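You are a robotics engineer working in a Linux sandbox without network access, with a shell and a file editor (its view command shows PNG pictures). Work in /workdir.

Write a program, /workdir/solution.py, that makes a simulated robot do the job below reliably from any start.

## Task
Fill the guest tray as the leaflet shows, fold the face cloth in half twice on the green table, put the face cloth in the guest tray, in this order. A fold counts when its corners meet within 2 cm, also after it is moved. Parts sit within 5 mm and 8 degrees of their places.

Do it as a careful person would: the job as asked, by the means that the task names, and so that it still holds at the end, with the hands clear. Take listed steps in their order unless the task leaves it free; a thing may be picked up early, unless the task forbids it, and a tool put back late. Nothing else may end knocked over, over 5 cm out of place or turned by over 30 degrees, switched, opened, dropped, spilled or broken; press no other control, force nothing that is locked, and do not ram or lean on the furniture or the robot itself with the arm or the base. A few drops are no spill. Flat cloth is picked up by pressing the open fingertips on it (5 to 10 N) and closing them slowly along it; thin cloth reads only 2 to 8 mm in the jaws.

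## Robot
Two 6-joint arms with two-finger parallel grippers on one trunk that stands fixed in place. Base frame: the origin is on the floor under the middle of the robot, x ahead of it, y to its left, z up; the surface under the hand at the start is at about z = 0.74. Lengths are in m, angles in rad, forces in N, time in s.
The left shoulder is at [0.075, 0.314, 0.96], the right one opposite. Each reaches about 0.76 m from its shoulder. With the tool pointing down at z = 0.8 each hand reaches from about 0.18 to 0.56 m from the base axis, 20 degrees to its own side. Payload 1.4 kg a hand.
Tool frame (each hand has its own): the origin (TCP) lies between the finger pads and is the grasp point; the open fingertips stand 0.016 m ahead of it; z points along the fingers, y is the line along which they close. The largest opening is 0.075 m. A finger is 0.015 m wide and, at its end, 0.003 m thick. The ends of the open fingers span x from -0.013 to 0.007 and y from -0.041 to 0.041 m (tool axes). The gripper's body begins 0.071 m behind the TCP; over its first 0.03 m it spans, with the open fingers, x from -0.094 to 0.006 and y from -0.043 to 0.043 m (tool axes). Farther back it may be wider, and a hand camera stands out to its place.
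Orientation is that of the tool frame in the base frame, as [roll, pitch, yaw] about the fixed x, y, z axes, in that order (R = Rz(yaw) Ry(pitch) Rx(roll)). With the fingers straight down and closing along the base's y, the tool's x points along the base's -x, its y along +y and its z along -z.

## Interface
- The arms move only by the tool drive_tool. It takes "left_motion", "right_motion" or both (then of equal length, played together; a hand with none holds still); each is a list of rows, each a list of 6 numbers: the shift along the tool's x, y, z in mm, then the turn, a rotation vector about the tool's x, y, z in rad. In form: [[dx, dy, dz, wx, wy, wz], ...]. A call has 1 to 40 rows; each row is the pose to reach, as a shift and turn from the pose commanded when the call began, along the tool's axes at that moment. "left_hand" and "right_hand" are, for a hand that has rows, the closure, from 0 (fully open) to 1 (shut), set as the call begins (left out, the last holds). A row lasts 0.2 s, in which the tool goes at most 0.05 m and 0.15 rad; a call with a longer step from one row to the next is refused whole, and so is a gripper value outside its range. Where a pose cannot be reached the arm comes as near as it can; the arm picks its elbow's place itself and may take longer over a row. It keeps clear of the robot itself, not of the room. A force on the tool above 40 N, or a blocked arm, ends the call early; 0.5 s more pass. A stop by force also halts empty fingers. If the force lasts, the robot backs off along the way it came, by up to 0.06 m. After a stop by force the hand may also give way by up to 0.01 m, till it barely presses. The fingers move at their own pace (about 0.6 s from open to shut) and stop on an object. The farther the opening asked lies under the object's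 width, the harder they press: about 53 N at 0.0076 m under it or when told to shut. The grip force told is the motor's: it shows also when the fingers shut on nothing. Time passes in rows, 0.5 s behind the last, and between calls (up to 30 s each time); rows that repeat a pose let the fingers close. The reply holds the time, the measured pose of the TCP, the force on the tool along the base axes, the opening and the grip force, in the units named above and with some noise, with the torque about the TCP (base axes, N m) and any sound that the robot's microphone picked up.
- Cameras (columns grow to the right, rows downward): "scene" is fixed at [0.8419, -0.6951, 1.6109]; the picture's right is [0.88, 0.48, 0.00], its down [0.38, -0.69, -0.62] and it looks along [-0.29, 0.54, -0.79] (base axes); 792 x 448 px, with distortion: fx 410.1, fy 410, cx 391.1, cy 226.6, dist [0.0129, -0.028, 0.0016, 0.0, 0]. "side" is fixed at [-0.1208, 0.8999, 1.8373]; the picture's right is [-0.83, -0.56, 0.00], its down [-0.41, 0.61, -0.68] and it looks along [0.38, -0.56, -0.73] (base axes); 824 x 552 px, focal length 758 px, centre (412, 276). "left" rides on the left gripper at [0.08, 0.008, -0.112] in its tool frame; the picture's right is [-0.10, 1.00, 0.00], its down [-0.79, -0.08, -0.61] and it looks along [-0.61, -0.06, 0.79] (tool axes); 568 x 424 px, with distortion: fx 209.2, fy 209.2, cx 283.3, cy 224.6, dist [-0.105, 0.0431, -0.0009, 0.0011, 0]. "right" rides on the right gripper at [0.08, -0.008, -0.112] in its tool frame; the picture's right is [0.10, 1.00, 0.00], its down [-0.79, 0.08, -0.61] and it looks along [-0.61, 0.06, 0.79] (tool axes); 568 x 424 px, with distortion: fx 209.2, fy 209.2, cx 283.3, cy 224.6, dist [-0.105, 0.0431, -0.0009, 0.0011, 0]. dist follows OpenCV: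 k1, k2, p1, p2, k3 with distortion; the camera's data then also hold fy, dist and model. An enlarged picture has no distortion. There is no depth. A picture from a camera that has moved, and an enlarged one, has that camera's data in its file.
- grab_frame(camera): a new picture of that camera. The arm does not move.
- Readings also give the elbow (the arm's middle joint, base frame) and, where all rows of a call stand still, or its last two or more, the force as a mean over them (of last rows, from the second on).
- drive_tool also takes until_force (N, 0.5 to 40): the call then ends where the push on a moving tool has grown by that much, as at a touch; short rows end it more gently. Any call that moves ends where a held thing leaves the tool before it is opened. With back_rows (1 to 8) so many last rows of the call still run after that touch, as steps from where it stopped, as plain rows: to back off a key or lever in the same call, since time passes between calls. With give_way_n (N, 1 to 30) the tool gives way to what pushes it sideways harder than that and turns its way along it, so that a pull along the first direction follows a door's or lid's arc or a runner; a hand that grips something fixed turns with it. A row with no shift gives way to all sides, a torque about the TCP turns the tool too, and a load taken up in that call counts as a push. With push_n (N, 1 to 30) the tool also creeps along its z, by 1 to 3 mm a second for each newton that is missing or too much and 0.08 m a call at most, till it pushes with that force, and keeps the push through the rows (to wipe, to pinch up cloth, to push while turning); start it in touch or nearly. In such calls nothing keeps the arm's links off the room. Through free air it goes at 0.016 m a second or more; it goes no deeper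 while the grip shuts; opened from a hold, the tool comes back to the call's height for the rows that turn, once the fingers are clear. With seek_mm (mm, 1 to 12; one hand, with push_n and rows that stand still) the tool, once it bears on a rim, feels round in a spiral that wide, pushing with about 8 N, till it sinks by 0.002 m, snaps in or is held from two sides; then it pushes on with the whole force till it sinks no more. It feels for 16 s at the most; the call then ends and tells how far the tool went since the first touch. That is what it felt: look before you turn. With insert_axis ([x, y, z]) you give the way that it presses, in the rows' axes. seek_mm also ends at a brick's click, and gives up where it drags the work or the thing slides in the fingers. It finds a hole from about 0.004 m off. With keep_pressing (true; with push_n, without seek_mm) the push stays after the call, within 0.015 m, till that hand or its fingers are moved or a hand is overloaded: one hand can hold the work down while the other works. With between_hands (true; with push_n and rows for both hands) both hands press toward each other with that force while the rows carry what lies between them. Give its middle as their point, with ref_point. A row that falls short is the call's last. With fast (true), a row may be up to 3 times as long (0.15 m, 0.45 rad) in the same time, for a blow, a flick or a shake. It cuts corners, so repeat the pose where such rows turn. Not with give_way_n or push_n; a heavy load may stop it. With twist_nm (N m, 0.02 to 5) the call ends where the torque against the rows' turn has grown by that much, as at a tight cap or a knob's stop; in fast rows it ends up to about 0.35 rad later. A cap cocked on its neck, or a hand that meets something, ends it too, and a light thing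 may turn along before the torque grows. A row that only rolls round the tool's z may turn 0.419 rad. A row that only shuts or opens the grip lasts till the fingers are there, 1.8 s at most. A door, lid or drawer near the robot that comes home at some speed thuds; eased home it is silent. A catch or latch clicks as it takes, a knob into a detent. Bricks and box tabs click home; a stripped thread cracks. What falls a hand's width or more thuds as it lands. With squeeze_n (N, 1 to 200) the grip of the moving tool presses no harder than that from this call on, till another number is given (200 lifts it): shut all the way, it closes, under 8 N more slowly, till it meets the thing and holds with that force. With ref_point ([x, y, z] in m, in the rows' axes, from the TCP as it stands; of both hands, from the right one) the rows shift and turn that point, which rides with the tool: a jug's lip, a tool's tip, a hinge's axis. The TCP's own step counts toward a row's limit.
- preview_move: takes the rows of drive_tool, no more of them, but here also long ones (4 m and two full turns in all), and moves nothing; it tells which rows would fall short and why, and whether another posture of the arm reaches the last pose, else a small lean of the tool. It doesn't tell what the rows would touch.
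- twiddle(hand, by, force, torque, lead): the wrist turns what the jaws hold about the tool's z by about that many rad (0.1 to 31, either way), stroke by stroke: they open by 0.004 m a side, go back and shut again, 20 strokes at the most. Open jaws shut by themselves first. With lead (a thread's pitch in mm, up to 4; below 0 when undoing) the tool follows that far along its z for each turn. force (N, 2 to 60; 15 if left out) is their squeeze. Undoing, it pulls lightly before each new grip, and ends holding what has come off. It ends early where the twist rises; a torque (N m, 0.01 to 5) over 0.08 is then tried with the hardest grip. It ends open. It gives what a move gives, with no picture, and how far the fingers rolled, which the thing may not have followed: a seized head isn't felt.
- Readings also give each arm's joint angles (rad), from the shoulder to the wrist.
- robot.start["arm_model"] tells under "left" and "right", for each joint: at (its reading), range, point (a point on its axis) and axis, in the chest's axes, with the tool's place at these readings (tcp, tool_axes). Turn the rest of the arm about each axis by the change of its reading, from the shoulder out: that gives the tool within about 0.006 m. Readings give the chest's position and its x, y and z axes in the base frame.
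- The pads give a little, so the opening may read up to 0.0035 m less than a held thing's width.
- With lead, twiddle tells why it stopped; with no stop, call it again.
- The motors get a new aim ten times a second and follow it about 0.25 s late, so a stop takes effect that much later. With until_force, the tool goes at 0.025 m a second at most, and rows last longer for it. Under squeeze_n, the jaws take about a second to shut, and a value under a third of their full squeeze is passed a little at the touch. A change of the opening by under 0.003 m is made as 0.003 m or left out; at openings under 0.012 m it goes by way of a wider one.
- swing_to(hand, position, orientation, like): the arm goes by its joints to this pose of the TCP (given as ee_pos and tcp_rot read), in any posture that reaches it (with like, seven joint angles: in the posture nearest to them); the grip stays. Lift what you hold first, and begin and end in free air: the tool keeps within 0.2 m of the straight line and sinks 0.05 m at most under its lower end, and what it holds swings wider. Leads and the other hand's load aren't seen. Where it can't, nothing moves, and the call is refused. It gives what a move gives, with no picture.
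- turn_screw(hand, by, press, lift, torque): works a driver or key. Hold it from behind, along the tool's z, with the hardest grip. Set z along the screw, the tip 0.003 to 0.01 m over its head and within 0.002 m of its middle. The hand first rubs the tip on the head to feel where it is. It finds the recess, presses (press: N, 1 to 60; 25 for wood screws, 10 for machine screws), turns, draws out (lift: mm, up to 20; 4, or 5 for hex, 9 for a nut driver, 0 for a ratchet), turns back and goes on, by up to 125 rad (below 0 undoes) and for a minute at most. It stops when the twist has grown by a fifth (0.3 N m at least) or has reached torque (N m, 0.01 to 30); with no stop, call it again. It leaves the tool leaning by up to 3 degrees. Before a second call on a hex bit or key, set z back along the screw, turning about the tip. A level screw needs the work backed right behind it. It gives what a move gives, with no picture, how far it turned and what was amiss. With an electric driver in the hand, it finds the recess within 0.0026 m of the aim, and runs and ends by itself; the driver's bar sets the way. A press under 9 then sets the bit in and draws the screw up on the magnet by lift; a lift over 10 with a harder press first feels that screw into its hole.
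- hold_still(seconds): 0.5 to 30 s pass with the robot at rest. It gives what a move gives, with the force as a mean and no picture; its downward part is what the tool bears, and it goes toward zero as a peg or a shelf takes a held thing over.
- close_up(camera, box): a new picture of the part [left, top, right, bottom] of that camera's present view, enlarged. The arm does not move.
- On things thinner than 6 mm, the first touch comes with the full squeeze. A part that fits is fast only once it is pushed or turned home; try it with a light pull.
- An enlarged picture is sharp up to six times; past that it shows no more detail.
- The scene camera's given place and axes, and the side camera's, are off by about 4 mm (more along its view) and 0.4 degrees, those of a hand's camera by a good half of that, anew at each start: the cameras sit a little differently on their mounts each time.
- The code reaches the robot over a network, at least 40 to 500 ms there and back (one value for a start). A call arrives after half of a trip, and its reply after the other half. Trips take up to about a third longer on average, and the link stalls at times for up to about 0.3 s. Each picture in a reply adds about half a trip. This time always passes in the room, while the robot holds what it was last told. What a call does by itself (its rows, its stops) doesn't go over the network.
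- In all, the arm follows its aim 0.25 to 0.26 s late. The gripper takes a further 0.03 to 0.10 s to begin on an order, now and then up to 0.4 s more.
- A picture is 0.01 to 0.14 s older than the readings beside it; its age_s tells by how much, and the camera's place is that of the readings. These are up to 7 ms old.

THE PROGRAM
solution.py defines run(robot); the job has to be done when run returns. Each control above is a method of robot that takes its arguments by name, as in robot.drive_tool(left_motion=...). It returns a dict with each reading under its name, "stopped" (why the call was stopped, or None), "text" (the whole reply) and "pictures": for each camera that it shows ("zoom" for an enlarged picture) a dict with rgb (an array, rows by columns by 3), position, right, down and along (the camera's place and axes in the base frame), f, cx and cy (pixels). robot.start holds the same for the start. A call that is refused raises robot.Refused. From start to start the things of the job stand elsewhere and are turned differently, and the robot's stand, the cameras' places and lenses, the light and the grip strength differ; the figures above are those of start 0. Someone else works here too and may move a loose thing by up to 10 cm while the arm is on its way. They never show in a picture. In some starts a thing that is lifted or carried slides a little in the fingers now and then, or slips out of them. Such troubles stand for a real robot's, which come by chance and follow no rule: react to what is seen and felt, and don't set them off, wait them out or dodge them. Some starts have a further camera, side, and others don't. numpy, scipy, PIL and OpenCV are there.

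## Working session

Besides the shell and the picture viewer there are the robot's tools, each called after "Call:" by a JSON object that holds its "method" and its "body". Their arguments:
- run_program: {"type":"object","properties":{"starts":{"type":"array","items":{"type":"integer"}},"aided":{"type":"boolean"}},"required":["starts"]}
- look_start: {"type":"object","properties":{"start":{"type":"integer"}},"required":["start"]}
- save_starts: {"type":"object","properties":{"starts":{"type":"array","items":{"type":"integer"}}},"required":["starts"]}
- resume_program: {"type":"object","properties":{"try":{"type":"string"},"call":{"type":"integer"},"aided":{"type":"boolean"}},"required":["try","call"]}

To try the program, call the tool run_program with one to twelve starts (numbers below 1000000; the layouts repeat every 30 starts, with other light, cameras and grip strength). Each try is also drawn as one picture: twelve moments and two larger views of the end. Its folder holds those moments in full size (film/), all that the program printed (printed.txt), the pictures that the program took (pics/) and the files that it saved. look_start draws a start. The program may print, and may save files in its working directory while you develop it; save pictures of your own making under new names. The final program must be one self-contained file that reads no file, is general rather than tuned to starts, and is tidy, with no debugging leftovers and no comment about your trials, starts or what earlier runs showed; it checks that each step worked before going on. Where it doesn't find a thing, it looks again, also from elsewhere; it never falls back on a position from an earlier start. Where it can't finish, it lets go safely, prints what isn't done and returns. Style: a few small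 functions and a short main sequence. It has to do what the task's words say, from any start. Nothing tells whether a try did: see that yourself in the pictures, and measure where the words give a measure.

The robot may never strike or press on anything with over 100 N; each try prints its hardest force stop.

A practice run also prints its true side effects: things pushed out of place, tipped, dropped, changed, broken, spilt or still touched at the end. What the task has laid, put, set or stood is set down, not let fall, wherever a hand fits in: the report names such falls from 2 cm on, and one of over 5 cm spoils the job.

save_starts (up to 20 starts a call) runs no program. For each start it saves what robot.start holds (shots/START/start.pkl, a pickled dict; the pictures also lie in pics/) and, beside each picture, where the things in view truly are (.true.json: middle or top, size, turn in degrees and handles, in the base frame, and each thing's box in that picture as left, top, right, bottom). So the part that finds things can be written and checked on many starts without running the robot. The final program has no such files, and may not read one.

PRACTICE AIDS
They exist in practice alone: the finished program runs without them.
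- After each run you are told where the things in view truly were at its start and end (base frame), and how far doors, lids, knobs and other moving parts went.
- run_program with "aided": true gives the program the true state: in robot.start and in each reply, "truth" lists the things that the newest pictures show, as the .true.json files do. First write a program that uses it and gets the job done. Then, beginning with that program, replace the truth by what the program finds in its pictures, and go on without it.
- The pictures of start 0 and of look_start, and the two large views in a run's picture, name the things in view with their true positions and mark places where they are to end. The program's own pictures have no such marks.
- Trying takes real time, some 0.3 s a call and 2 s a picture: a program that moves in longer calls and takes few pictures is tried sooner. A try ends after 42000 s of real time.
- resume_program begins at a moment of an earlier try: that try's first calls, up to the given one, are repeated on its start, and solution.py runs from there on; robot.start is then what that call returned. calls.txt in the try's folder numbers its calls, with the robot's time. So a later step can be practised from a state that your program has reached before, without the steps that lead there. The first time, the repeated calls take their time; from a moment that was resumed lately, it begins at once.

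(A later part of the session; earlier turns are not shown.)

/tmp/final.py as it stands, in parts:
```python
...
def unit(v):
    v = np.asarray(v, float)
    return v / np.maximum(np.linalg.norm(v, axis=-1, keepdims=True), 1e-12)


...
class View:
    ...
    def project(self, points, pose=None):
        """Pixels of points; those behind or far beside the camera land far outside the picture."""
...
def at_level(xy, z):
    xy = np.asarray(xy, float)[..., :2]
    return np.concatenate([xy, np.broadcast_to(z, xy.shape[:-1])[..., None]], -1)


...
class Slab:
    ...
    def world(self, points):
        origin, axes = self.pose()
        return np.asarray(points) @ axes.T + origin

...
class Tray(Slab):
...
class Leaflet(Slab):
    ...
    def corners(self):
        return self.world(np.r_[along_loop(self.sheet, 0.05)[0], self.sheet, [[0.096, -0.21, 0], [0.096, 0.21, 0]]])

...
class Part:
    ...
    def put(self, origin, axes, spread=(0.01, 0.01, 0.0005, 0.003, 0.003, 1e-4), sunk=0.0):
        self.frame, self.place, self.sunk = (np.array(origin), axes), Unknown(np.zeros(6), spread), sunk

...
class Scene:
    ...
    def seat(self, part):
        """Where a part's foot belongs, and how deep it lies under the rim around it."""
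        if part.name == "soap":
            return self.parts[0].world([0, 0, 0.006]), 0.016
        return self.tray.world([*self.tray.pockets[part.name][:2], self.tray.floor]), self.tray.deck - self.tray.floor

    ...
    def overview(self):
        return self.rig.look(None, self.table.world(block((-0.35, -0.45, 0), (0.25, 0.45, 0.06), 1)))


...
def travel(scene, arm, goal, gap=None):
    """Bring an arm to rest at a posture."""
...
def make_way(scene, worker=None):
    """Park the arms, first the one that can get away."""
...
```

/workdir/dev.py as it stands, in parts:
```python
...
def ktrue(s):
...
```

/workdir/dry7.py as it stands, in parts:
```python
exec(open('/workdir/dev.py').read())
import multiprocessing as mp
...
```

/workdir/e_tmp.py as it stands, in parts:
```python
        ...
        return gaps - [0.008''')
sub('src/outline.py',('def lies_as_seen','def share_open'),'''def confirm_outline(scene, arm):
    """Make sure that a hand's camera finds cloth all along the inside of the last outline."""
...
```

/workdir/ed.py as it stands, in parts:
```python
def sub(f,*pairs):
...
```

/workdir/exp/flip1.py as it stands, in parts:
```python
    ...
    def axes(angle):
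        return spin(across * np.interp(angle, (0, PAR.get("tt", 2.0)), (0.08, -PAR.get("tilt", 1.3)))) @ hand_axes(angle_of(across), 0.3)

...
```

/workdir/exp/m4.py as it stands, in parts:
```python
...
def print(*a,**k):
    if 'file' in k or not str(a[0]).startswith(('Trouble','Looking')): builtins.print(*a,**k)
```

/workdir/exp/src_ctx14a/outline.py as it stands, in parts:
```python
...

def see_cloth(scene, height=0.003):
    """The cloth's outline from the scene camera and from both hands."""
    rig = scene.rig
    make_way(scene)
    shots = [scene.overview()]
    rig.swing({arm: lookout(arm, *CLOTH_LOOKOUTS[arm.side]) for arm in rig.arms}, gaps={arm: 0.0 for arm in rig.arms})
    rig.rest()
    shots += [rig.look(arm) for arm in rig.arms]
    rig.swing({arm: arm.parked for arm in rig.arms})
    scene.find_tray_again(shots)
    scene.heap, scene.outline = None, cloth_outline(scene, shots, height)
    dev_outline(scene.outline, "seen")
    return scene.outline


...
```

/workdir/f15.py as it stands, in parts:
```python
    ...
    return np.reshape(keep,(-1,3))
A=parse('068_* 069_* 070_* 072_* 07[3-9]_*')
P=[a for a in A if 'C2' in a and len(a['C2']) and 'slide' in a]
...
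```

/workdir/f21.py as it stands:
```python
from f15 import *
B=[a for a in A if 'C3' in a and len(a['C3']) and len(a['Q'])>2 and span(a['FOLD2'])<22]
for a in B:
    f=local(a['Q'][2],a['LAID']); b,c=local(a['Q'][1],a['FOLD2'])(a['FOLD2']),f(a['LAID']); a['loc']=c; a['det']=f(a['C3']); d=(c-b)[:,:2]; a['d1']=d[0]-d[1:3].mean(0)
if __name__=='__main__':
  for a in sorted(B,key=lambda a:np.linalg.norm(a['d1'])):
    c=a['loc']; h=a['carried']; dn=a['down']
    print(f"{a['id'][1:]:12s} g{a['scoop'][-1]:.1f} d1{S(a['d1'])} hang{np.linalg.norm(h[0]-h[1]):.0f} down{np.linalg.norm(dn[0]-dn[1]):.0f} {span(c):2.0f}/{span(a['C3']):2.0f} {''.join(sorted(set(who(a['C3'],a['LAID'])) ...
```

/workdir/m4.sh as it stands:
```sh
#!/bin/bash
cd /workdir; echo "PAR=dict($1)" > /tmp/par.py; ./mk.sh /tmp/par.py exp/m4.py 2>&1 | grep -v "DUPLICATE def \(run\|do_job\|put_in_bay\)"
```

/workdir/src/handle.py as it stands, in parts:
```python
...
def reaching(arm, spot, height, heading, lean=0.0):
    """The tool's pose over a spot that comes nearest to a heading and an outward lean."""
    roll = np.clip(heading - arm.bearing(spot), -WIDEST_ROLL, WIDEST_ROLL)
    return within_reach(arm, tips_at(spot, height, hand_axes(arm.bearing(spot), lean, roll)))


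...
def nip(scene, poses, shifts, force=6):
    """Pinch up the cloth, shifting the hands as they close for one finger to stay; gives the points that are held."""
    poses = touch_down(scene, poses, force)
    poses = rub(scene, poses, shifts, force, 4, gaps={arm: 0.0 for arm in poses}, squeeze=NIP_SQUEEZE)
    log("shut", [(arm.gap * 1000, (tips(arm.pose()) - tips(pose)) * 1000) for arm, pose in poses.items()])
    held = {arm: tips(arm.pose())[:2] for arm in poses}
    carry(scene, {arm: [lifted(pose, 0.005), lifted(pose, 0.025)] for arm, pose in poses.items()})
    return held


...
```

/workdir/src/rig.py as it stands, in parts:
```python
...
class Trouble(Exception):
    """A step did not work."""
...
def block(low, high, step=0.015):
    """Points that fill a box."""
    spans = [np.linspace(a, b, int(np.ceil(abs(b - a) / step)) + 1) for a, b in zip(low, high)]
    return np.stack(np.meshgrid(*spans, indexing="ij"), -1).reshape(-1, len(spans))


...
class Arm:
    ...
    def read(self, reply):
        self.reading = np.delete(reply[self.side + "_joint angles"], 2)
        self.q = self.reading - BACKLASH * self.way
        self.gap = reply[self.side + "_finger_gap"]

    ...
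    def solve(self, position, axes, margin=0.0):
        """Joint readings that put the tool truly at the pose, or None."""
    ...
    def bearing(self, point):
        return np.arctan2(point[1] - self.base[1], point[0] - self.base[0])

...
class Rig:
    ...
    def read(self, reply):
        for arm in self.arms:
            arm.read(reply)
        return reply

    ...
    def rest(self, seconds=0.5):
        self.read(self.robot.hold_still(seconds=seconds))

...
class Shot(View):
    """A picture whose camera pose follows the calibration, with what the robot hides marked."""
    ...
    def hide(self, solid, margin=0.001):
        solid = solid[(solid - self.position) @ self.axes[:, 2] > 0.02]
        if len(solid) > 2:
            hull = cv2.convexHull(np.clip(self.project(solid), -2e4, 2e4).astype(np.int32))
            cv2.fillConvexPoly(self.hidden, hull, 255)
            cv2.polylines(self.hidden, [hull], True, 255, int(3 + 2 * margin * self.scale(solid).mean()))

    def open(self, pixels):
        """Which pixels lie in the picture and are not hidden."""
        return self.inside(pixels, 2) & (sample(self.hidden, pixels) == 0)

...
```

View /workdir/v/s.png

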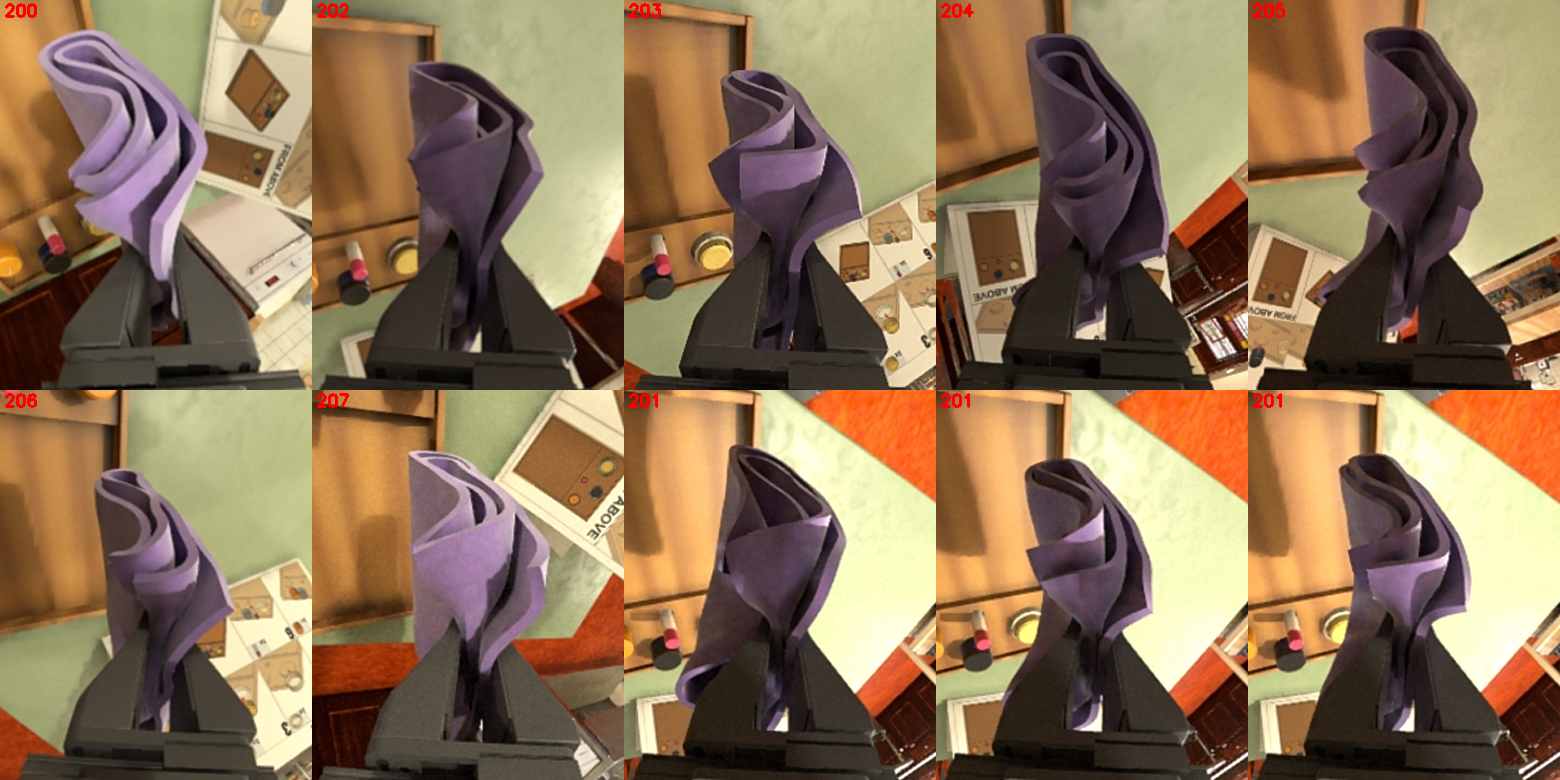

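View /workdir/v/s1.png

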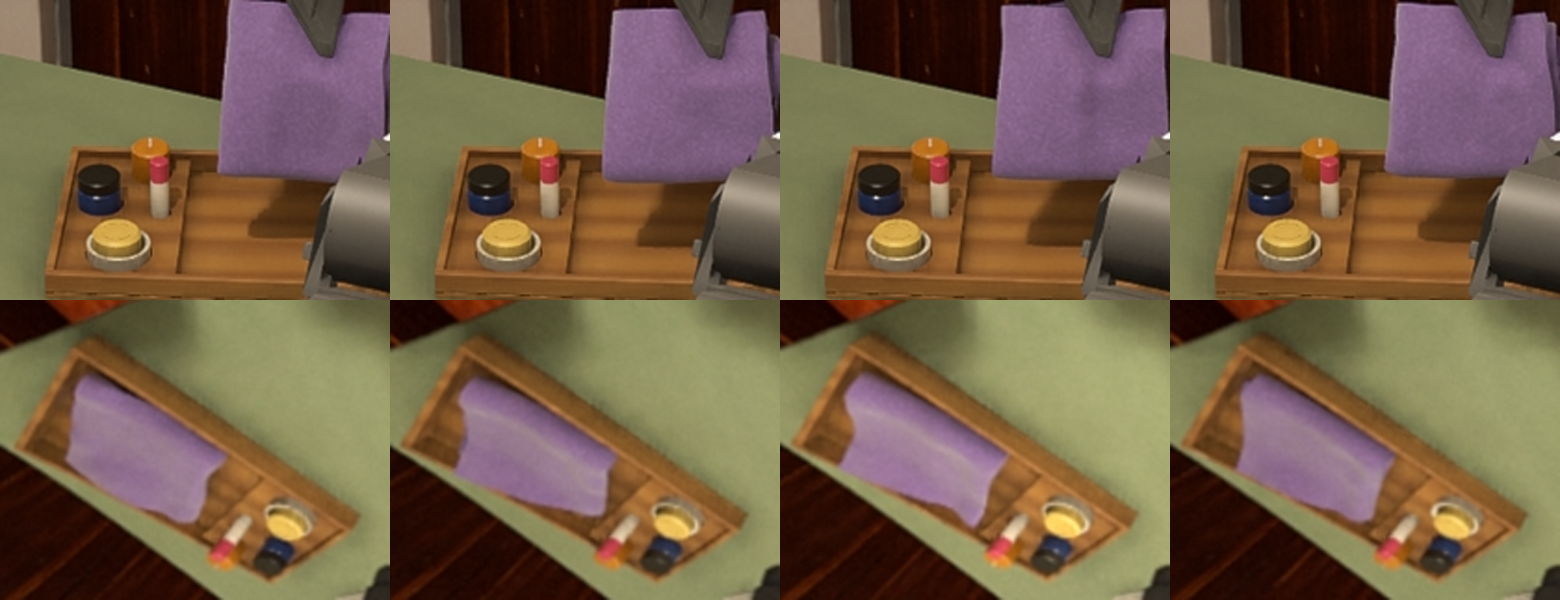

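```bash
cd /workdir && sed -i "s/07\[3-9\]_\*/073_* 07[5-9]_start?? 075_*/" f15.py && python3 - <<'E'
import glob,re,numpy as np
for f in sorted(glob.glob('runs/06[6-9]_*/log.txt')+glob.glob('runs/07[0-3]_*/log.txt')):
    L=open(f).read().split('\n'); out=[]
    for i,l in enumerate(L):
        if re.search(r'\] bay ',l):
            for m in L[i:i+14]:
                if '] folded ' in m:
                    v=[float(x) for x in re.findall(r'-?\d+\.?\d*(?:e-?\d+)?',m.split('] folded ')[1])]
                    s=np.array(v[8:12])*1000-150; out.append(f'{s.min():.0f}..{s.max():.0f}/{max(v[12:16])*1000:.0f}')
                if 'INSIDE' in m:
                    v=[abs(float(x)) for x in re.findall(r'-?\d+\.?\d*',m.split('INSIDE')[1])]; out[-1]+=f'/{max(v)*1000:.0f}'
    if out: print(f[5:-8],int(f[14:-8])%30,*out)
E
```

```text
068_start35 5 -1..21/5 -1..8/11 -8..12/8 -6..16/8 -4..18/12
068_start37 7 -12..5/10 -6..8/9 -3..7/11 -9..8/7 -9..10/5 -7..6/6 -1..3/12
068_start41 11 -13..19/2 -12..11/12 -4..1/4 -6..16/6 -9..4/9
068_start44 14 -5..9/6 -2..6/12 -10..9/10 -8..6/11 -3..11/13
068_start46 16 -10..3/7 2..10/10 -0..12/11 0..8/4 -3..10/7 4..9/9
068_start50 20 -8..7/6 -8..4/6 -6..11/10
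068_start52 22 -4..19/12 -27..31/15 -4..6/9 -7..13/8 -2..4/8
068_start58 28 -7..9/8 -20..7/17 -16..8/10
069_start13 13 -4..9/8/88 -3..5/9/91 -2..2/10/89
069_start3 3 -4..10/9/88 -12..8/8/89
069_start36 6 -9..6/7/90
069_start41 11 -10..18/7/97
069_start44 14 -5..8/8/88
069_start50 20 -4..4/8/93 -3..4/4/93
069_start52 22 -6..2/10/88 -8..7/8/89
069_start9 9 -12..4/18/91
070_start60 0 -6..5/6/89
070_start62 2 -2..2/8/95
070_start63 3 -5..2/11/86 -10..9/6/85
070_start65 5 -2..7/9/96
070_start66 6 -14..-0/6/91
070_start88 28 -17..13/9/93
072_start62 2 -5..-0/10/89
072_start66 6 -3..4/9/86 -6..4/10/89 -6..2/9/89
072_start71 11 -10..23/4/101
072_start74 14 -4..12/14/91
072_start80 20 -7..5/6/92
072_start82 22 -0..7/10/92
073_start105 15 1..8/8/103
073_start110 20 -12..5/7/95
073_start115 25 -1..10/14/90 -14..4/13/97
073_start66 6 -7..5/11/96
073_start75 15 -19..15/13/103 -9..8/7/98 -8..14/9/102
073_start93 3 -7..13/8/89
073_start95 5 -13..8/6/83 1..6/8/88
073_start96 6 -11..3/6/94
```

```bash
cd /workdir && python3 - <<'E'
from ed import sub
sub('src/outline.py',
'''def see_cloth(scene, height=0.003):''','''def look_into_bay(scene):
    """A shot from high over the tray's bay."""
    arm, bay = scene.rig.right, scene.tray.world([*Tray.bay, 0])
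    make_way(scene, arm)
    travel(scene, arm, arm.solve(*reaching(arm, bay, 0.24, arm.bearing(bay))), 1e-4)
    scene.rig.rest()
    return scene.rig.look(arm)


def see_cloth(scene, height=0.003):''',
'''    rig = scene.rig
    make_way(scene)
    shots = [scene.overview()]
''','''    rig, near = scene.rig, []
    with contextlib.suppress(Trouble):
        near += [look_into_bay(scene)] if scene.cloth_at_tray else []
    make_way(scene)
    shots = [scene.overview(), *near]
''')
E
cat > dry8.py <<'E'
exec(open('/workdir/dev.py').read())
import multiprocessing as mp
def one(s):
    sc=ktrue(s%30); sc.heap=None; rig=sc.rig; sc.cloth_at_tray=True
    if s>=30: sc.tray.place.value+=np.random.default_rng(s).uniform(-1,1,3)*[.05,.05,.5]
    for p in sc.parts: p.put(sc.seat(p)[0],np.eye(3)); p.stowed=True
    def look(arm=None,around=None):
        v=rig.lenses[arm.side if arm else 'scene']
        return Shot(dict(rgb=v.rgb,position=v.position,right=v.axes[:,0],down=v.axes[:,1],along=v.axes[:,2],f=v.focal[0],fy=v.focal[1],cx=v.centre[0]+.5,cy=v.centre[1]+.5,dist=v.dist),rig,arm)
    rig.look=look; out=[]
    def find(shots):
        P=sc.tray.world(at_level(Tray.bay+block((-.09,-.09),(.09,.09),.01),.018))
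        for sh in shots:
            if sh.position[0]>sc.leaflet.place.value[0]: sh.hide(sc.leaflet.corners(),.008)
            out.append(f"{sh.open(sh.project(P)).mean():.2f}@{np.degrees(np.arcsin(unit(sh.position-P.mean(0))[2])):.0f}")
        raise Trouble('')
    sc.find_tray_again=find
    try: see_cloth(sc)
    except Trouble as e: return s,*out,e
with mp.Pool(2) as p:
    R=list(p.imap(one,range(60)))
for a,b in zip(R[:30],R[30:]): print(*a,'|',*b[1:3],len(b))
E
python3 dry8.py
```

```text
0 1.00@55 0.79@69 0.70@33 1.00@46  | 1.00@55 0.89@70 6
1 1.00@36 1.00@76 1.00@31 0.37@55  | 1.00@36 1.00@75 6
2 1.00@55 0.66@66 0.53@34 1.00@44  | 1.00@54 0.81@69 6
3 1.00@37 0.96@72 0.98@33 0.98@51  | 1.00@36 1.00@73 6
4 1.00@43 0.99@74 1.00@36 0.99@58  | 1.00@41 0.99@75 6
5 1.00@49 0.80@69 0.70@30 0.92@44  | 1.00@47 0.89@70 6
6 1.00@68 0.90@70 0.93@36 1.00@50  | 1.00@70 0.98@73 6
7 1.00@37 1.00@74 1.00@33 0.94@54  | 1.00@38 0.97@73 6
8 1.00@52 0.66@66 0.75@27 0.54@39  | 1.00@53 0.63@66 6
9 1.00@49 0.97@73 1.00@30 0.65@49  | 1.00@49 1.00@74 6
10 1.00@50 0.98@73 1.00@30 0.53@49  | 1.00@51 0.92@71 6
11 1.00@47 1.00@76 1.00@40 0.96@71  | 1.00@48 0.99@75 6
12 1.00@50 0.99@75 1.00@35 0.97@59  | 1.00@50 0.99@74 6
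13 1.00@53 1.00@75 1.00@30 0.49@51  | 1.00@54 0.99@74 6
14 1.00@64 1.00@76 0.98@28 0.10@48  | 1.00@63 1.00@76 6
15 1.00@42 0.82@69 0.73@34 1.00@46  | 1.00@42 0.82@69 6
16 1.00@49 0.89@70 0.83@32 0.98@46  | 1.00@47 0.82@69 6
17 1.00@53 0.98@73 1.00@33 0.97@51  | 1.00@53 0.93@71 6
18 1.00@44 0.96@72 0.98@30 0.73@48  | 1.00@44 0.96@72 6
19 1.00@44 1.00@77 1.00@32 0.41@59  | 1.00@43 1.00@77 6
20 1.00@45 0.86@69 0.84@38 1.00@50  | 1.00@44 0.72@67 6
21 1.00@47 1.00@75 1.00@29 0.22@49  | 1.00@49 1.00@74 6
22 1.00@52 0.98@74 1.00@37 1.00@58  | 1.00@52 0.97@73 6
23 1.00@43 0.99@75 1.00@32 0.64@55  | 1.00@41 1.00@77 6
24 1.00@52 0.83@69 0.82@33 1.00@48  | 1.00@51 0.93@71 6
25 1.00@45 0.92@71 1.00@29 0.54@45  | 1.00@46 0.86@69 6
26 1.00@48 0.99@75 1.00@33 0.80@56  | 1.00@48 1.00@74 6
27 0.92@68 1.00@74 1.00@30 0.53@51  | 1.00@66 0.97@73 6
28 1.00@50 0.88@70 0.93@37 1.00@51  | 1.00@49 0.93@71 6
29 1.00@48 1.00@76 1.00@31 0.39@56  | 1.00@49 1.00@76 6
```

```bash
cd /workdir && cp solution.py exp/final_074.py && sed -i 's/log("shut", \[(arm.gap \* 1000, (tips/log("shut", [(arm.gap * 1000, DEV["last"].get(arm.side + "_gripper_force"), (tips/' src/handle.py && ./m4.sh "limit=80,never=False,doubt=0" && rm -rf runs/074_start201/pics/[3-9]???_* 
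```

```text
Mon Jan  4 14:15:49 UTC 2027
```

Call:
{"method": "run_program", "body": {"starts": [201,128,130,132,137,138,139,124], "aided": true}}

```text
start 201: the program ran to its end; ended at 4038 s after 1564 calls; force stops 0; side effects: none; picture: runs/075_start201/film.png
truly, at the start (base frame, m): guest tray middle [0.461, -0.327, 0.753], turned -70.0 degrees; round soap dish middle [0.605, 0.008, 0.751], turned 168.0 degrees; round honey soap middle [0.348, 0.121, 0.754], turned 117.0 degrees; hand salve pot middle [0.564, 0.208, 0.761], turned 167.0 degrees; votive candle middle [0.298, 0.204, 0.765], turned 95.0 degrees; lip balm tube middle [0.377, 0.182, 0.773], turned -63.0 degrees; face cloth middle [0.471, 0.015, 0.765], its own corners [[0.486, 0.015, 0.743], [0.519, -0.074, 0.752], [0.496, -0.1, 0.743], [0.507, 0.115, 0.743]], 23% lying open; green table top [0.61, -0.1, 0.74], turned -90.0 degrees; guest tray top [0.412, -0.345, 0.746], turned -70.0 degrees
truly, at the end (base frame, m): guest tray middle [0.461, -0.327, 0.753], turned -70.0 degrees; round soap dish middle [0.536, -0.237, 0.757], turned 38.0 degrees; round honey soap middle [0.537, -0.239, 0.766], turned 38.0 degrees; hand salve pot middle [0.586, -0.303, 0.767], turned 165.0 degrees; votive candle middle [0.564, -0.367, 0.771], turned 103.0 degrees; lip balm tube middle [0.529, -0.311, 0.779], turned 67.0 degrees; face cloth middle [0.432, 0.13, 0.759], its own corners [[0.454, 0.112, 0.794], [0.424, 0.103, 0.742], [0.307, 0.184, 0.743], [0.511, 0.142, 0.747]], 30% lying open; green table top [0.61, -0.1, 0.74], turned -90.0 degrees; guest tray top [0.412, -0.345, 0.746], turned -70.0 degrees; guest tray leaflet middle [0.804, -0.11, 0.873], turned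 -85.0 degrees; cheese press leaflet middle [0.69, 0.159, 0.533], turned 0.0 degrees

start 128: the program ran to its end; ended at 3056 s after 1448 calls; force stops 0; side effects: none; picture: runs/075_start128/film.png
truly, at the start (base frame, m): guest tray middle [0.547, -0.289, 0.753], turned 82.0 degrees; round soap dish middle [0.65, 0.159, 0.751], turned 148.0 degrees; round honey soap middle [0.567, 0.23, 0.754], turned 106.0 degrees; hand salve pot middle [0.397, 0.037, 0.761], turned -175.0 degrees; votive candle middle [0.433, 0.182, 0.765], turned 107.0 degrees; lip balm tube middle [0.527, 0.144, 0.773], turned -55.0 degrees; face cloth middle [0.539, -0.041, 0.761], its own corners [[0.557, -0.05, 0.743], [0.585, -0.14, 0.751], [0.576, -0.139, 0.771], [0.579, 0.094, 0.743]], 26% lying open; green table top [0.66, -0.1, 0.74], turned -90.0 degrees; guest tray top [0.599, -0.296, 0.746], turned 82.0 degrees
truly, at the end (base frame, m): guest tray middle [0.547, -0.289, 0.753], turned 82.0 degrees; round soap dish middle [0.441, -0.335, 0.757], turned -150.0 degrees; round honey soap middle [0.44, -0.334, 0.766], turned -162.0 degrees; hand salve pot middle [0.428, -0.254, 0.767], turned -135.0 degrees; votive candle middle [0.476, -0.204, 0.771], turned -34.0 degrees; lip balm tube middle [0.482, -0.272, 0.779], turned -136.0 degrees; face cloth middle [0.599, -0.292, 0.76], its own corners [[0.542, -0.362, 0.775], [0.537, -0.366, 0.749], [0.544, -0.363, 0.759], [0.54, -0.367, 0.764]], 25% lying open; green table top [0.66, -0.1, 0.74], turned -90.0 degrees; guest tray top [0.599, -0.296, 0.746], turned 82.0 degrees
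Done: the tray is filled and the folded cloth lies in it.

start 130: the program ran to its end; ended at 4002 s after 1911 calls; force stops 0; side effects: none; picture: runs/075_start130/film.png
truly, at the start (base frame, m): guest tray middle [0.472, -0.252, 0.753], turned -13.0 degrees; round soap dish middle [0.576, 0.349, 0.751], turned -90.0 degrees; round honey soap middle [0.569, 0.264, 0.754], turned 55.0 degrees; hand salve pot middle [0.374, 0.339, 0.761], turned -50.0 degrees; votive candle middle [0.311, 0.162, 0.765], turned -1.0 degrees; lip balm tube middle [0.485, 0.225, 0.773], turned -93.0 degrees; face cloth middle [0.534, 0.08, 0.758], its own corners [[0.567, 0.056, 0.743], [0.555, -0.048, 0.748], [0.491, 0.172, 0.744], [0.613, 0.188, 0.743]], 30% lying open; green table top [0.61, 0.0, 0.74], turned -90.0 degrees; guest tray top [0.461, -0.302, 0.746], turned -13.0 degrees
truly, at the end (base frame, m): guest tray middle [0.472, -0.252, 0.753], turned -13.0 degrees; round soap dish middle [0.436, -0.142, 0.757], turned 101.0 degrees; round honey soap middle [0.436, -0.141, 0.766], turned -20.0 degrees; hand salve pot middle [0.518, -0.136, 0.767], turned 142.0 degrees; votive candle middle [0.562, -0.189, 0.771], turned -71.0 degrees; lip balm tube middle [0.496, -0.186, 0.779], turned 177.0 degrees; face cloth middle [0.373, 0.101, 0.753], its own corners [[0.305, 0.037, 0.75], [0.297, 0.037, 0.746], [0.3, 0.037, 0.758], [0.314, 0.026, 0.748]], 27% lying open; green table top [0.61, 0.0, 0.74], turned -90.0 degrees; guest tray top [0.461, -0.302, 0.746], turned -13.0 degrees; guest tray leaflet middle [0.816, 0.107, 0.873], turned -95.0 degrees

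start 132: the program ran to its end; ended at 2425 s after 1041 calls; force stops 0; side effects: none; picture: runs/075_start132/film.png
truly, at the start (base frame, m): guest tray middle [0.458, -0.21, 0.753], turned -108.0 degrees; round soap dish middle [0.592, 0.041, 0.751], turned -169.0 degrees; round honey soap middle [0.29, 0.229, 0.754], turned 106.0 degrees; hand salve pot middle [0.421, 0.357, 0.761], turned -130.0 degrees; votive candle middle [0.539, 0.161, 0.765], turned 44.0 degrees; lip balm tube middle [0.353, 0.166, 0.773], turned -68.0 degrees; face cloth middle [0.406, 0.071, 0.763], its own corners [[0.429, 0.065, 0.743], [0.439, -0.035, 0.75], [0.384, 0.092, 0.8], [0.441, 0.21, 0.745]], 24% lying open; green table top [0.56, 0.0, 0.74], turned -90.0 degrees; guest tray top [0.409, -0.194, 0.746], turned -108.0 degrees
truly, at the end (base frame, m): guest tray middle [0.458, -0.21, 0.753], turned -108.0 degrees; round soap dish middle [0.57, -0.184, 0.757], turned -97.0 degrees; round honey soap middle [0.568, -0.185, 0.766], turned 26.0 degrees; hand salve pot middle [0.57, -0.266, 0.767], turned 99.0 degrees; votive candle middle [0.514, -0.307, 0.771], turned 23.0 degrees; lip balm tube middle [0.521, -0.238, 0.779], turned -138.0 degrees; face cloth middle [0.407, -0.19, 0.759], its own corners [[0.337, -0.252, 0.77], [0.331, -0.245, 0.756], [0.335, -0.248, 0.75], [0.335, -0.243, 0.779]], 26% lying open; green table top [0.56, 0.0, 0.74], turned -90.0 degrees; guest tray top [0.408, -0.194, 0.746], turned -108.0 degrees
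Done: the tray is filled and the folded cloth lies in it.

start 137: the program ran to its end; ended at 4119 s after 1949 calls; force stops 0; side effects: none; picture: runs/075_start137/film.png
truly, at the start (base frame, m): guest tray middle [0.523, -0.219, 0.753], turned -90.0 degrees; round soap dish middle [0.593, 0.296, 0.751], turned 15.0 degrees; round honey soap middle [0.385, 0.279, 0.754], turned 99.0 degrees; hand salve pot middle [0.369, 0.08, 0.761], turned -31.0 degrees; votive candle middle [0.668, -0.023, 0.765], turned -54.0 degrees; lip balm tube middle [0.439, 0.155, 0.773], turned -87.0 degrees; face cloth middle [0.502, 0.053, 0.763], its own corners [[0.528, 0.051, 0.743], [0.575, -0.027, 0.753], [0.569, -0.027, 0.772], [0.501, 0.191, 0.743]], 25% lying open; green table top [0.66, -0.05, 0.74], turned -90.0 degrees; guest tray top [0.471, -0.22, 0.746], turned -90.0 degrees
truly, at the end (base frame, m): guest tray middle [0.524, -0.218, 0.753], turned -89.0 degrees; round soap dish middle [0.622, -0.157, 0.757], turned -67.0 degrees; round honey soap middle [0.621, -0.156, 0.766], turned 29.0 degrees; hand salve pot middle [0.649, -0.236, 0.767], turned -79.0 degrees; votive candle middle [0.605, -0.291, 0.771], turned 137.0 degrees; lip balm tube middle [0.594, -0.226, 0.779], turned -133.0 degrees; face cloth middle [0.471, -0.208, 0.759], its own corners [[0.415, -0.289, 0.749], [0.419, -0.292, 0.757], [0.424, -0.293, 0.761], [0.423, -0.283, 0.774]], 26% lying open; green table top [0.66, -0.05, 0.74], turned -90.0 degrees; guest tray top [0.472, -0.218, 0.746], turned -89.0 degrees
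Done: the tray is filled and the folded cloth lies in it.

start 138: the program ran to its end; ended at 3080 s after 1261 calls; force stops 0; side effects: none; picture: runs/075_start138/film.png
truly, at the start (base frame, m): guest tray middle [0.44, -0.262, 0.753], turned 81.0 degrees; round soap dish middle [0.316, 0.028, 0.751], turned -87.0 degrees; round honey soap middle [0.635, 0.315, 0.754], turned -66.0 degrees; hand salve pot middle [0.547, 0.244, 0.761], turned -178.0 degrees; votive candle middle [0.537, -0.075, 0.765], turned 43.0 degrees; lip balm tube middle [0.33, 0.22, 0.773], turned -108.0 degrees; face cloth middle [0.426, 0.032, 0.759], its own corners [[0.473, 0.024, 0.743], [0.5, -0.073, 0.745], [0.355, 0.078, 0.767], [0.467, 0.167, 0.743]], 34% lying open; green table top [0.56, -0.05, 0.74], turned -90.0 degrees; guest tray top [0.491, -0.271, 0.746], turned 81.0 degrees
truly, at the end (base frame, m): guest tray middle [0.438, -0.262, 0.753], turned 81.0 degrees; round soap dish middle [0.331, -0.304, 0.757], turned -36.0 degrees; round honey soap middle [0.33, -0.306, 0.766], turned -172.0 degrees; hand salve pot middle [0.318, -0.223, 0.767], turned 102.0 degrees; votive candle middle [0.37, -0.177, 0.771], turned 96.0 degrees; lip balm tube middle [0.373, -0.242, 0.779], turned 180.0 degrees; face cloth middle [0.49, -0.262, 0.761], its own corners [[0.434, -0.337, 0.758], [0.424, -0.331, 0.755], [0.433, -0.324, 0.749], [0.43, -0.325, 0.78]], 25% lying open; green table top [0.56, -0.05, 0.74], turned -90.0 degrees; guest tray top [0.489, -0.27, 0.746], turned 81.0 degrees
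Done: the tray is filled and the folded cloth lies in it.

start 139: the program ran to its end; ended at 3610 s after 1853 calls; force stops 0; side effects: none; picture: runs/075_start139/film.png
truly, at the start (base frame, m): guest tray middle [0.399, -0.274, 0.753], turned -85.0 degrees; round soap dish middle [0.28, 0.269, 0.751], turned -104.0 degrees; round honey soap middle [0.629, 0.304, 0.754], turned 173.0 degrees; hand salve pot middle [0.74, 0.214, 0.761], turned 158.0 degrees; votive candle middle [0.552, 0.067, 0.765], turned 179.0 degrees; lip balm tube middle [0.471, 0.186, 0.773], turned -64.0 degrees; face cloth middle [0.456, -0.034, 0.762], its own corners [[0.481, -0.044, 0.743], [0.468, -0.145, 0.747], [0.491, -0.003, 0.79], [0.536, 0.055, 0.745]], 24% lying open; green table top [0.56, -0.05, 0.74], turned -90.0 degrees; guest tray top [0.347, -0.279, 0.746], turned -85.0 degrees
truly, at the end (base frame, m): guest tray middle [0.399, -0.274, 0.753], turned -85.0 degrees; round soap dish middle [0.494, -0.205, 0.757], turned -84.0 degrees; round honey soap middle [0.494, -0.203, 0.766], turned 130.0 degrees; hand salve pot middle [0.525, -0.283, 0.767], turned 48.0 degrees; votive candle middle [0.486, -0.341, 0.771], turned 153.0 degrees; lip balm tube middle [0.468, -0.276, 0.779], turned -154.0 degrees; face cloth middle [0.339, -0.27, 0.759], its own corners [[0.301, -0.359, 0.751], [0.297, -0.359, 0.756], [0.307, -0.353, 0.766], [0.294, -0.351, 0.749]], 26% lying open; green table top [0.56, -0.05, 0.74], turned -90.0 degrees; guest tray top [0.347, -0.279, 0.746], turned -85.0 degrees; guest tray leaflet middle [0.761, -0.099, 0.873], turned -94.0 degrees; soap mould leaflet middle [0.64, -0.311, 0.533], turned 0.0 degrees

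start 124: the program ran to its end; ended at 4112 s after 2104 calls; force stops 1, the hardest at 40 N; side effects: none; picture: runs/075_start124/film.png
truly, at the start (base frame, m): guest tray middle [0.476, -0.182, 0.753], turned -89.0 degrees; round soap dish middle [0.53, 0.209, 0.751], turned 19.0 degrees; round honey soap middle [0.311, 0.183, 0.754], turned -62.0 degrees; hand salve pot middle [0.539, 0.307, 0.761], turned 49.0 degrees; votive candle middle [0.332, 0.373, 0.765], turned 96.0 degrees; lip balm tube middle [0.391, 0.212, 0.773], turned -106.0 degrees; face cloth middle [0.439, 0.059, 0.761], its own corners [[0.457, 0.05, 0.743], [0.485, -0.04, 0.751], [0.476, -0.039, 0.771], [0.479, 0.194, 0.743]], 26% lying open; green table top [0.56, 0.0, 0.74], turned -90.0 degrees; guest tray top [0.424, -0.183, 0.746], turned -89.0 degrees
truly, at the end (base frame, m): guest tray middle [0.476, -0.182, 0.753], turned -89.0 degrees; round soap dish middle [0.575, -0.119, 0.757], turned -21.0 degrees; round honey soap middle [0.577, -0.117, 0.766], turned 6.0 degrees; hand salve pot middle [0.601, -0.199, 0.767], turned -51.0 degrees; votive candle middle [0.561, -0.256, 0.771], turned 65.0 degrees; lip balm tube middle [0.546, -0.188, 0.779], turned -106.0 degrees; face cloth middle [0.348, 0.098, 0.752], its own corners [[0.285, 0.025, 0.743], [0.274, 0.04, 0.762], [0.288, 0.019, 0.76], [0.286, 0.019, 0.751]], 27% lying open; green table top [0.56, 0.0, 0.74], turned -90.0 degrees; guest tray top [0.424, -0.183, 0.746], turned -89.0 degrees; guest tray leaflet middle [0.767, -0.051, 0.873], turned -85.0 degrees; candle mould leaflet middle [0.632, 0.003, 0.533], turned 8.0 degrees
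```

```bash
cd /workdir; cat tr.sh; bash tr.sh '075_*' | cut -c1-1500; python3 f21.py | grep "^75_"; tail -qn1 runs/075_*/log.txt
```

```text
for d in runs/$1; do echo "== $d"; grep -h "TROUBLE\|RELAY\|INSIDE\|STOPPED.*\(force\|block\|short\)\|FLAT\|ACCEPT" $d/log.txt | sed -E 's/ t[0-9]* p[0-9]*//; s/(FLAT|ACCEPT).*/\1/; s/TROUBLE (the )?//; s/corners of the cloth do not meet/NOMEET/; s/^\[c([0-9]+)\]/\1/; s/INSIDE.*/BAY/; s/ +$//' | cut -c1-90 | uniq -f1 -c | sed -E 's/^ +1 //; s/^ +([0-9]+) /\1x /' | tr '\n' ';'; echo; done
== runs/075_start124
2x 84 a pose is out of reach;142 dish is badly held;237 soap does not sit in its place;393 balm does not go into its place;2x 522 STOPPED None [left hand out of reach, approached as far as the arm can: row 1 (row 1: ;589 FLAT;728 BAY;746 NOMEET;868 FLAT;938 STOPPED stopped in row 3 (left hand): the force on the tool passed its limit at 40 N (;940 move was cut short;1006 FLAT;1116 NOMEET;1162 FLAT;1305 BAY;1323 NOMEET;1416 load has slipped;1519 FLAT;1531 load has slipped;1614 FLAT;1756 BAY;1774 NOMEET;1865 STOPPED None [left hand out of reach, approached as far as the arm can: row 1 (row 1:;1994 FLAT;2101 NOMEET;
== runs/075_start128
281 FLAT;296 RELAY;428 BAY;446 NOMEET;518 cloth is not in the fingers;602 FLAT;681 STOPPED None [left hand out of reach, approached as far as the arm can: row 1 (row 1: ;711 NOMEET;790 FLAT;837 NOMEET;904 FLAT;1043 BAY;1058 NOMEET;3x 1194 cloth is out of reach;1288 FLAT;1427 BAY;1439 ACCEPT;
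== runs/075_start130
253 FLAT;395 BAY;413 NOMEET;501 cloth is not in the fingers;620 FLAT;765 BAY;783 NOMEET;841 load has slipped;1021 FLAT;1164 BAY;1182 NOMEET;2x 1412 load has slipped;1496 FLAT;1543 NOMEET;1631 STOPPED None [left hand out of reach, approached as far as the arm can: row 1 (row 1:;1797 FLAT;1908 NOMEET;
== runs/075_start132
218 cloth is not in the fingers;282 FLAT;422 BAY;440 NOMEET;561 FLAT;697 BAY;715 NOMEET;771 cloth is not in the fingers;871 FLAT;1014 BAY;1032 ACCEPT;
== runs/075_start137
66 dish is not in the fingers;293 FLAT;435 BAY;453 ACCEPT;488 a part has left its place;683 FLAT;727 NOMEET;864 FLAT;909 NOMEET;1011 FLAT;1151 BAY;1169 NOMEET;1325 cloth is not in the fingers;1391 FLAT;1536 BAY;1554 NOMEET;1777 FLAT;1922 BAY;1940 ACCEPT;
== runs/075_start138
226 load has slipped;365 FLAT;506 BAY;524 NOMEET;645 FLAT;2x 659 RELAY;699 NOMEET;785 FLAT;834 NOMEET;978 FLAT;993 RELAY;1030 NOMEET;1094 FLAT;1234 BAY;1252 ACCEPT;
== runs/075_start139
279 FLAT;422 BAY;440 NOMEET;540 FLAT;3x 553 RELAY;561 lower half of the cloth does not lie flat;609 FLAT;653 NOMEET;734 FLAT;875 BAY;893 NOMEET;1022 STOPPED None [left hand out of reach, approached as far as the arm can: row 1 (row 1:;1053 FLAT;1190 BAY;1208 NOMEET;1317 cloth is not in the fingers;1431 FLAT;1568 BAY;1586 NOMEET;1660 STOPPED None [left hand out of reach, approached as far as the arm can: row 1 (row 1:;1691 FLAT;1832 BAY;1850 NOMEET;
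== runs/075_start201
289 FLAT;395 NOMEET;3x 427 cloth is not in the fingers;681 cloth does not come to lie flat;718 load has slipped;933 FLAT;1043 NOMEET;1342 cloth does not come to lie flat;1546 FLAT;1559 load has slipped;
75_139 c1691 g14.7 d1[-1,0] hang6 down6 13/12 34    n2 out[0,-10] z19
75_124 c1162 g14.0 d1[-1,-1] hang10 down10 12/14 34    n2 out[-2,-8] z24
75_128 c904  g14.4 d1[2,-1] hang9 down8 16/ 7 24    n2 out[3,-13] z14
75_137 c1391 g15.1 d1[2,0] hang12 down12 11/11 34    n2 out[2,-8] z20
75_137 c1011 g14.9 d1[2,2] hang7 down10 12/ 0 3     n1 out[-5,-10] z19
75_132 c282  g14.8 d1[-1,3] hang7 down9 17/ 0 3     n1 out[-1,-17] z15
75_139 c734  g15.4 d1[1,3] hang10 down10 16/18 34    n2 out[1,-14] z17
75_139 c1431 g13.6 d1[-3,2] hang15 down14 15/15 34    n2 out[1,-6] z21
75_139 c279  g15.4 d1[3,-2] hang10 down13  9/ 9 34    n2 out[3,-9] z20
75_130 c620  g14.9 d1[4,0] hang9 down8 13/13 24    n2 out[-2,-7] z11
75_128 c281  g14.0 d1[-4,-1] hang11 down14 20/21 1234? n5 out[7,-10] z10
75_137 c1777 g14.9 d1[1,-4] hang19 down19 10/11 234   n3 out[3,-6] z16
75_137 c293  g15.8 d1[3,-3] hang16 down17  9/12 234   n3 out[-4,-4] z15
75_139 c1053 g14.7 d1[5,-1] hang12 down13 13/14 34    n2 out[-4,-9] z25
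75_128 c1288 g14.0 d1[1,-5] hang12 down12  8/ 7 134   n3 out[3,-1] z8
75_130 c253  g14.9 d1[-2,-6] hang13 down13 11/ 8 13    n2 out[4,-4] z15
75_132 c871  g13.9 d1[6,0] hang12 down13  9/11 1234  n4 out[-4,-4] z13
75_130 c1021 g15.5 d1[2,-6] hang6 down6  6/ 0 4     n1 out[0,-6] z33
75_124 c1614 g12.5 d1[4,6] hang15 down16 20/14 34    n2 out[-1,-20] z17
75_138 c1094 g15.0 d1[7,3] hang20 down20 13/14 234   n3 out[-9,-13] z19
75_124 c589  g14.2 d1[9,0] hang13 down14 19/21 234   n3 out[-7,-10] z15
75_138 c365  g13.3 d1[6,-9] hang7 down7  9/10 34    n2 out[-8,-3] z26
75_132 c561  g14.8 d1[9,-7] hang13 down13 10/11 34    n2 out[-4,-7] z27
[c2104 t4112 p144] real time 5846 cpu 184 MB 459
[c1448 t3056 p115] real time 4064 cpu 141 MB 459
[c1911 t4002 p138] real time 6107 cpu 168 MB 459
[c1041 t2425 p83] real time 3180 cpu 115 MB 459
[c1949 t4118 p153] real time 5923 cpu 172 MB 459
[c1261 t3080 p87] real time 4204 cpu 124 MB 459
[c1853 t3610 p168] real time 5306 cpu 190 MB 459
[c1564 t4038 p84] real time 5543 cpu 123 MB 459
```

```bash
cd /workdir && cat lg.sh; ./lg.sh 075_start137 452 530 | cut -c1-200 | head -40; echo; ./lg.sh 075_start124 932 941 | cut -c1-260; echo; ./lg.sh 075_start128 1180 1235 | grep -v edges | cut -c1-170
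```

```text
#!/bin/bash
# lg.sh run from to [width]
awk -v a=$2 -v b=$3 '{c=substr($1,3)+0} /^\[c/{on=(c>=a&&c<=b)} on' /workdir/runs/$1/log.txt | grep -vE "\] (miss|nudge|peer|tray|SAVED) |stops so far" | cut -c1-${4:-200}
[c453 t912 p123] C3 6 right [[411.2, -294.2, 755.0], [417.5, -283.8, 785.1], [417.7, -294.3, 765.7]]
[c453 t912 p123] ACCEPT [[[-2.0, 0.1], foot, 6, tilt, 0], [[-3.0, 2.1], foot, 12, tilt, 0], [[1.0, 2.1], foot, 6, tilt, 0], [[-1.0, 1.0], foot, 6, tilt, 0], [[1.0, 1.0], foot, 6, tilt, 0]]
[c455 t919 p124] seated 1 soap 0.8679 [0.0514, 1.8948, -0.8351, 2.2689, -6.7123, 0.0] true offset [[-2.9, 1.9], foot, 12, tilt, 0]
[c457 t922 p125] seated 1 pot 0.4957 [-2.78, 0.5571, 2.9081, -42.0919, -16.0782, -0.0] true offset [[1.1, 2.6], foot, 6, tilt, 0]
[c469 t940 p129] seated 4 pot 0.2467 [2.0219, -2.739, 0.4611, -30.4117, 102.9874, -0.0001] true offset [[1.1, 2.6], foot, 6, tilt, 0] [[0.2367, False], [0.2467, True]]
[c471 t945 p130] seated 1 candle 0.9495 [-1.6328, 0.2466, 0.2293, 9.7792, -18.0605, 0.0] true offset [[-0.0, 2.1], foot, 6, tilt, 0]
[c473 t950 p131] seated 1 balm 0.9111 [-5.4963, 6.7308, 4.2983, 2.4261, 6.226, 0.0] true offset [[1.1, 1.9], foot, 6, tilt, 0]
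[c488 t972 p136] seated 5 balm 0.3201 [-0.2558, 0.3753, 3.3649, -2.5836, -11.1534, 0.0] true offset [[1.1, 1.9], foot, 6, tilt, 0] [[0.2407, True], [0.3201, True]]
[c488 t972 p136] TROUBLE a part has left its place 
[c501 t999 p140] seen [[[424, -291, 25], [424, -283, 44], [422, -287, 9], [419, -291, 13]], 0.26]
[c505 t1009 p140] pressed [[[465.7808, -220.689, 19.0131], [-0.7735, -2.694, -3.4858], [3.9, -0.4, 15.4]]]
[c506 t1014 p140] shut [[19.7, 20.6, [-2.8563, -2.7027, -3.7467]]]
[c512 t1029 p140] TAKEN [[[447, 67, 3], [451, 64, 20], [447, 118, 3], [444, 102, 2]], 0.19] [[[1.0, 2.0], foot, 6, tilt, 0], [[-1.0, 1.0], foot, 6, tilt, 0], [[1.0, 1.0], foot, 6, tilt, 0]]
[c522 t1049 p144] seen [[[447, 67, 3], [451, 64, 20], [447, 118, 3], [444, 102, 2]], 0.19]
[c524 t1054 p145] seated 1 soap 0.8491 [0.2141, 1.7531, -0.8049, -0.755, -6.7355, 0.0] true offset [[-2.9, 1.8], foot, 12, tilt, 0]
[c526 t1061 p146] seated 1 candle 0.951 [-1.5862, 0.2838, -0.3495, 13.5718, -14.9207, 0.0] true offset [[-0.2, 1.9], foot, 6, tilt, 0]
[c526 t1061 p146] pick pot right -3.3036 -2.3401
[c528 t1068 p147] close pot 0.6484 [11.9642, 4.3186, -4.763] true [[-13.2, 8.4, 4.1], 0]

[c936 t1858 p243] pressed [[[350.7823, 304.1478, 1.0911], [-6.106, -1.026, 1.2991], [-1.2, 0.2, 15.7]]]
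[c937 t1859 p243] scoop 44.5 [-5.4776, 4.2585, 2.6122] [-3.7, 3.4, 17.3]
[c938 t1860 p243]   >> stopped in row 3 (left hand): the force on the tool passed its limit at 40 N (the readings are from after the stop); the commanded pose is now the measured one
[c938 t1860 p243] STOPPED stopped in row 3 (left hand): the force on the tool passed its limit at 40 N (the readings are from after the stop); the commanded pose is now the measured one []
[c940 t1862 p243] TROUBLE the move was cut short 

[c1181 t2504 p303] pressed [[[531.6161, 52.3155, 5.547], [2.454, 0.6215, -0.7086], [-2.3, -1.1, 8.8]], [[463.9676, 303.2396, 3.3241], [0.3889, -0.2661, 0.6929], [1.3, 0.4
[c1182 t2506 p303] shut [[4.7, 16.1, [6.494, -0.7364, 1.6027]], [3.5, 11.6, [1.8305, -1.2349, 1.9504]]]
[c1194 t2541 p306] seen [[[627, 273, 8], [355, 158, 3], [484, -111, 3], [629, 35, 4]], 0.94]
[c1194 t2541 p306] open 0.9045 [0.2835, 0.2836, 0.2973, 0.2974] [0.0066, 0.0484, 0.0061, 0.0053]
[c1194 t2541 p306] TROUBLE the cloth is out of reach
[c1202 t2554 p309] seen [[[627, 273, 8], [355, 158, 3], [484, -111, 3], [629, 35, 4]], 0.94]
[c1202 t2554 p309] open 0.905 [0.2851, 0.2836, 0.2971, 0.2969] [0.0068, 0.0493, 0.0067, 0.0052]
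[c1202 t2554 p309] TROUBLE the cloth is out of reach
[c1210 t2566 p312] seen [[[627, 273, 8], [355, 158, 3], [484, -111, 3], [629, 35, 4]], 0.94]
[c1210 t2566 p312] open 0.9062 [0.2845, 0.2845, 0.2972, 0.2971] [0.0068, 0.0492, 0.007, 0.0054]
[c1210 t2566 p312] TROUBLE the cloth is out of reach
[c1218 t2580 p315] seen [[[627, 273, 8], [355, 158, 3], [484, -111, 3], [629, 35, 4]], 0.94]
[c1218 t2580 p315] open 0.9066 [0.2853, 0.2844, 0.2973, 0.2971] [0.0069, 0.0498, 0.0069, 0.0051]
[c1222 t2591 p315] pressed [[[610.857, 231.1045, 4.0128], [-0.6859, -1.8742, 0.6119], [0.8, 0.3, 6.4]]]
[c1223 t2593 p315] shut [[5.5, 4.4, [4.5004, 7.326, 1.3265]]]
[c1235 t2621 p318] seen [[[462, 269, 10], [403, 126, 3], [384, -39, 7], [483, 101, 3]], 0.45]
[c1235 t2621 p318] open 0.41 [0.136, 0.3292, 0.1627, 0.3465] [0.016, 0.0859, 0.0704, 0.0013]
```

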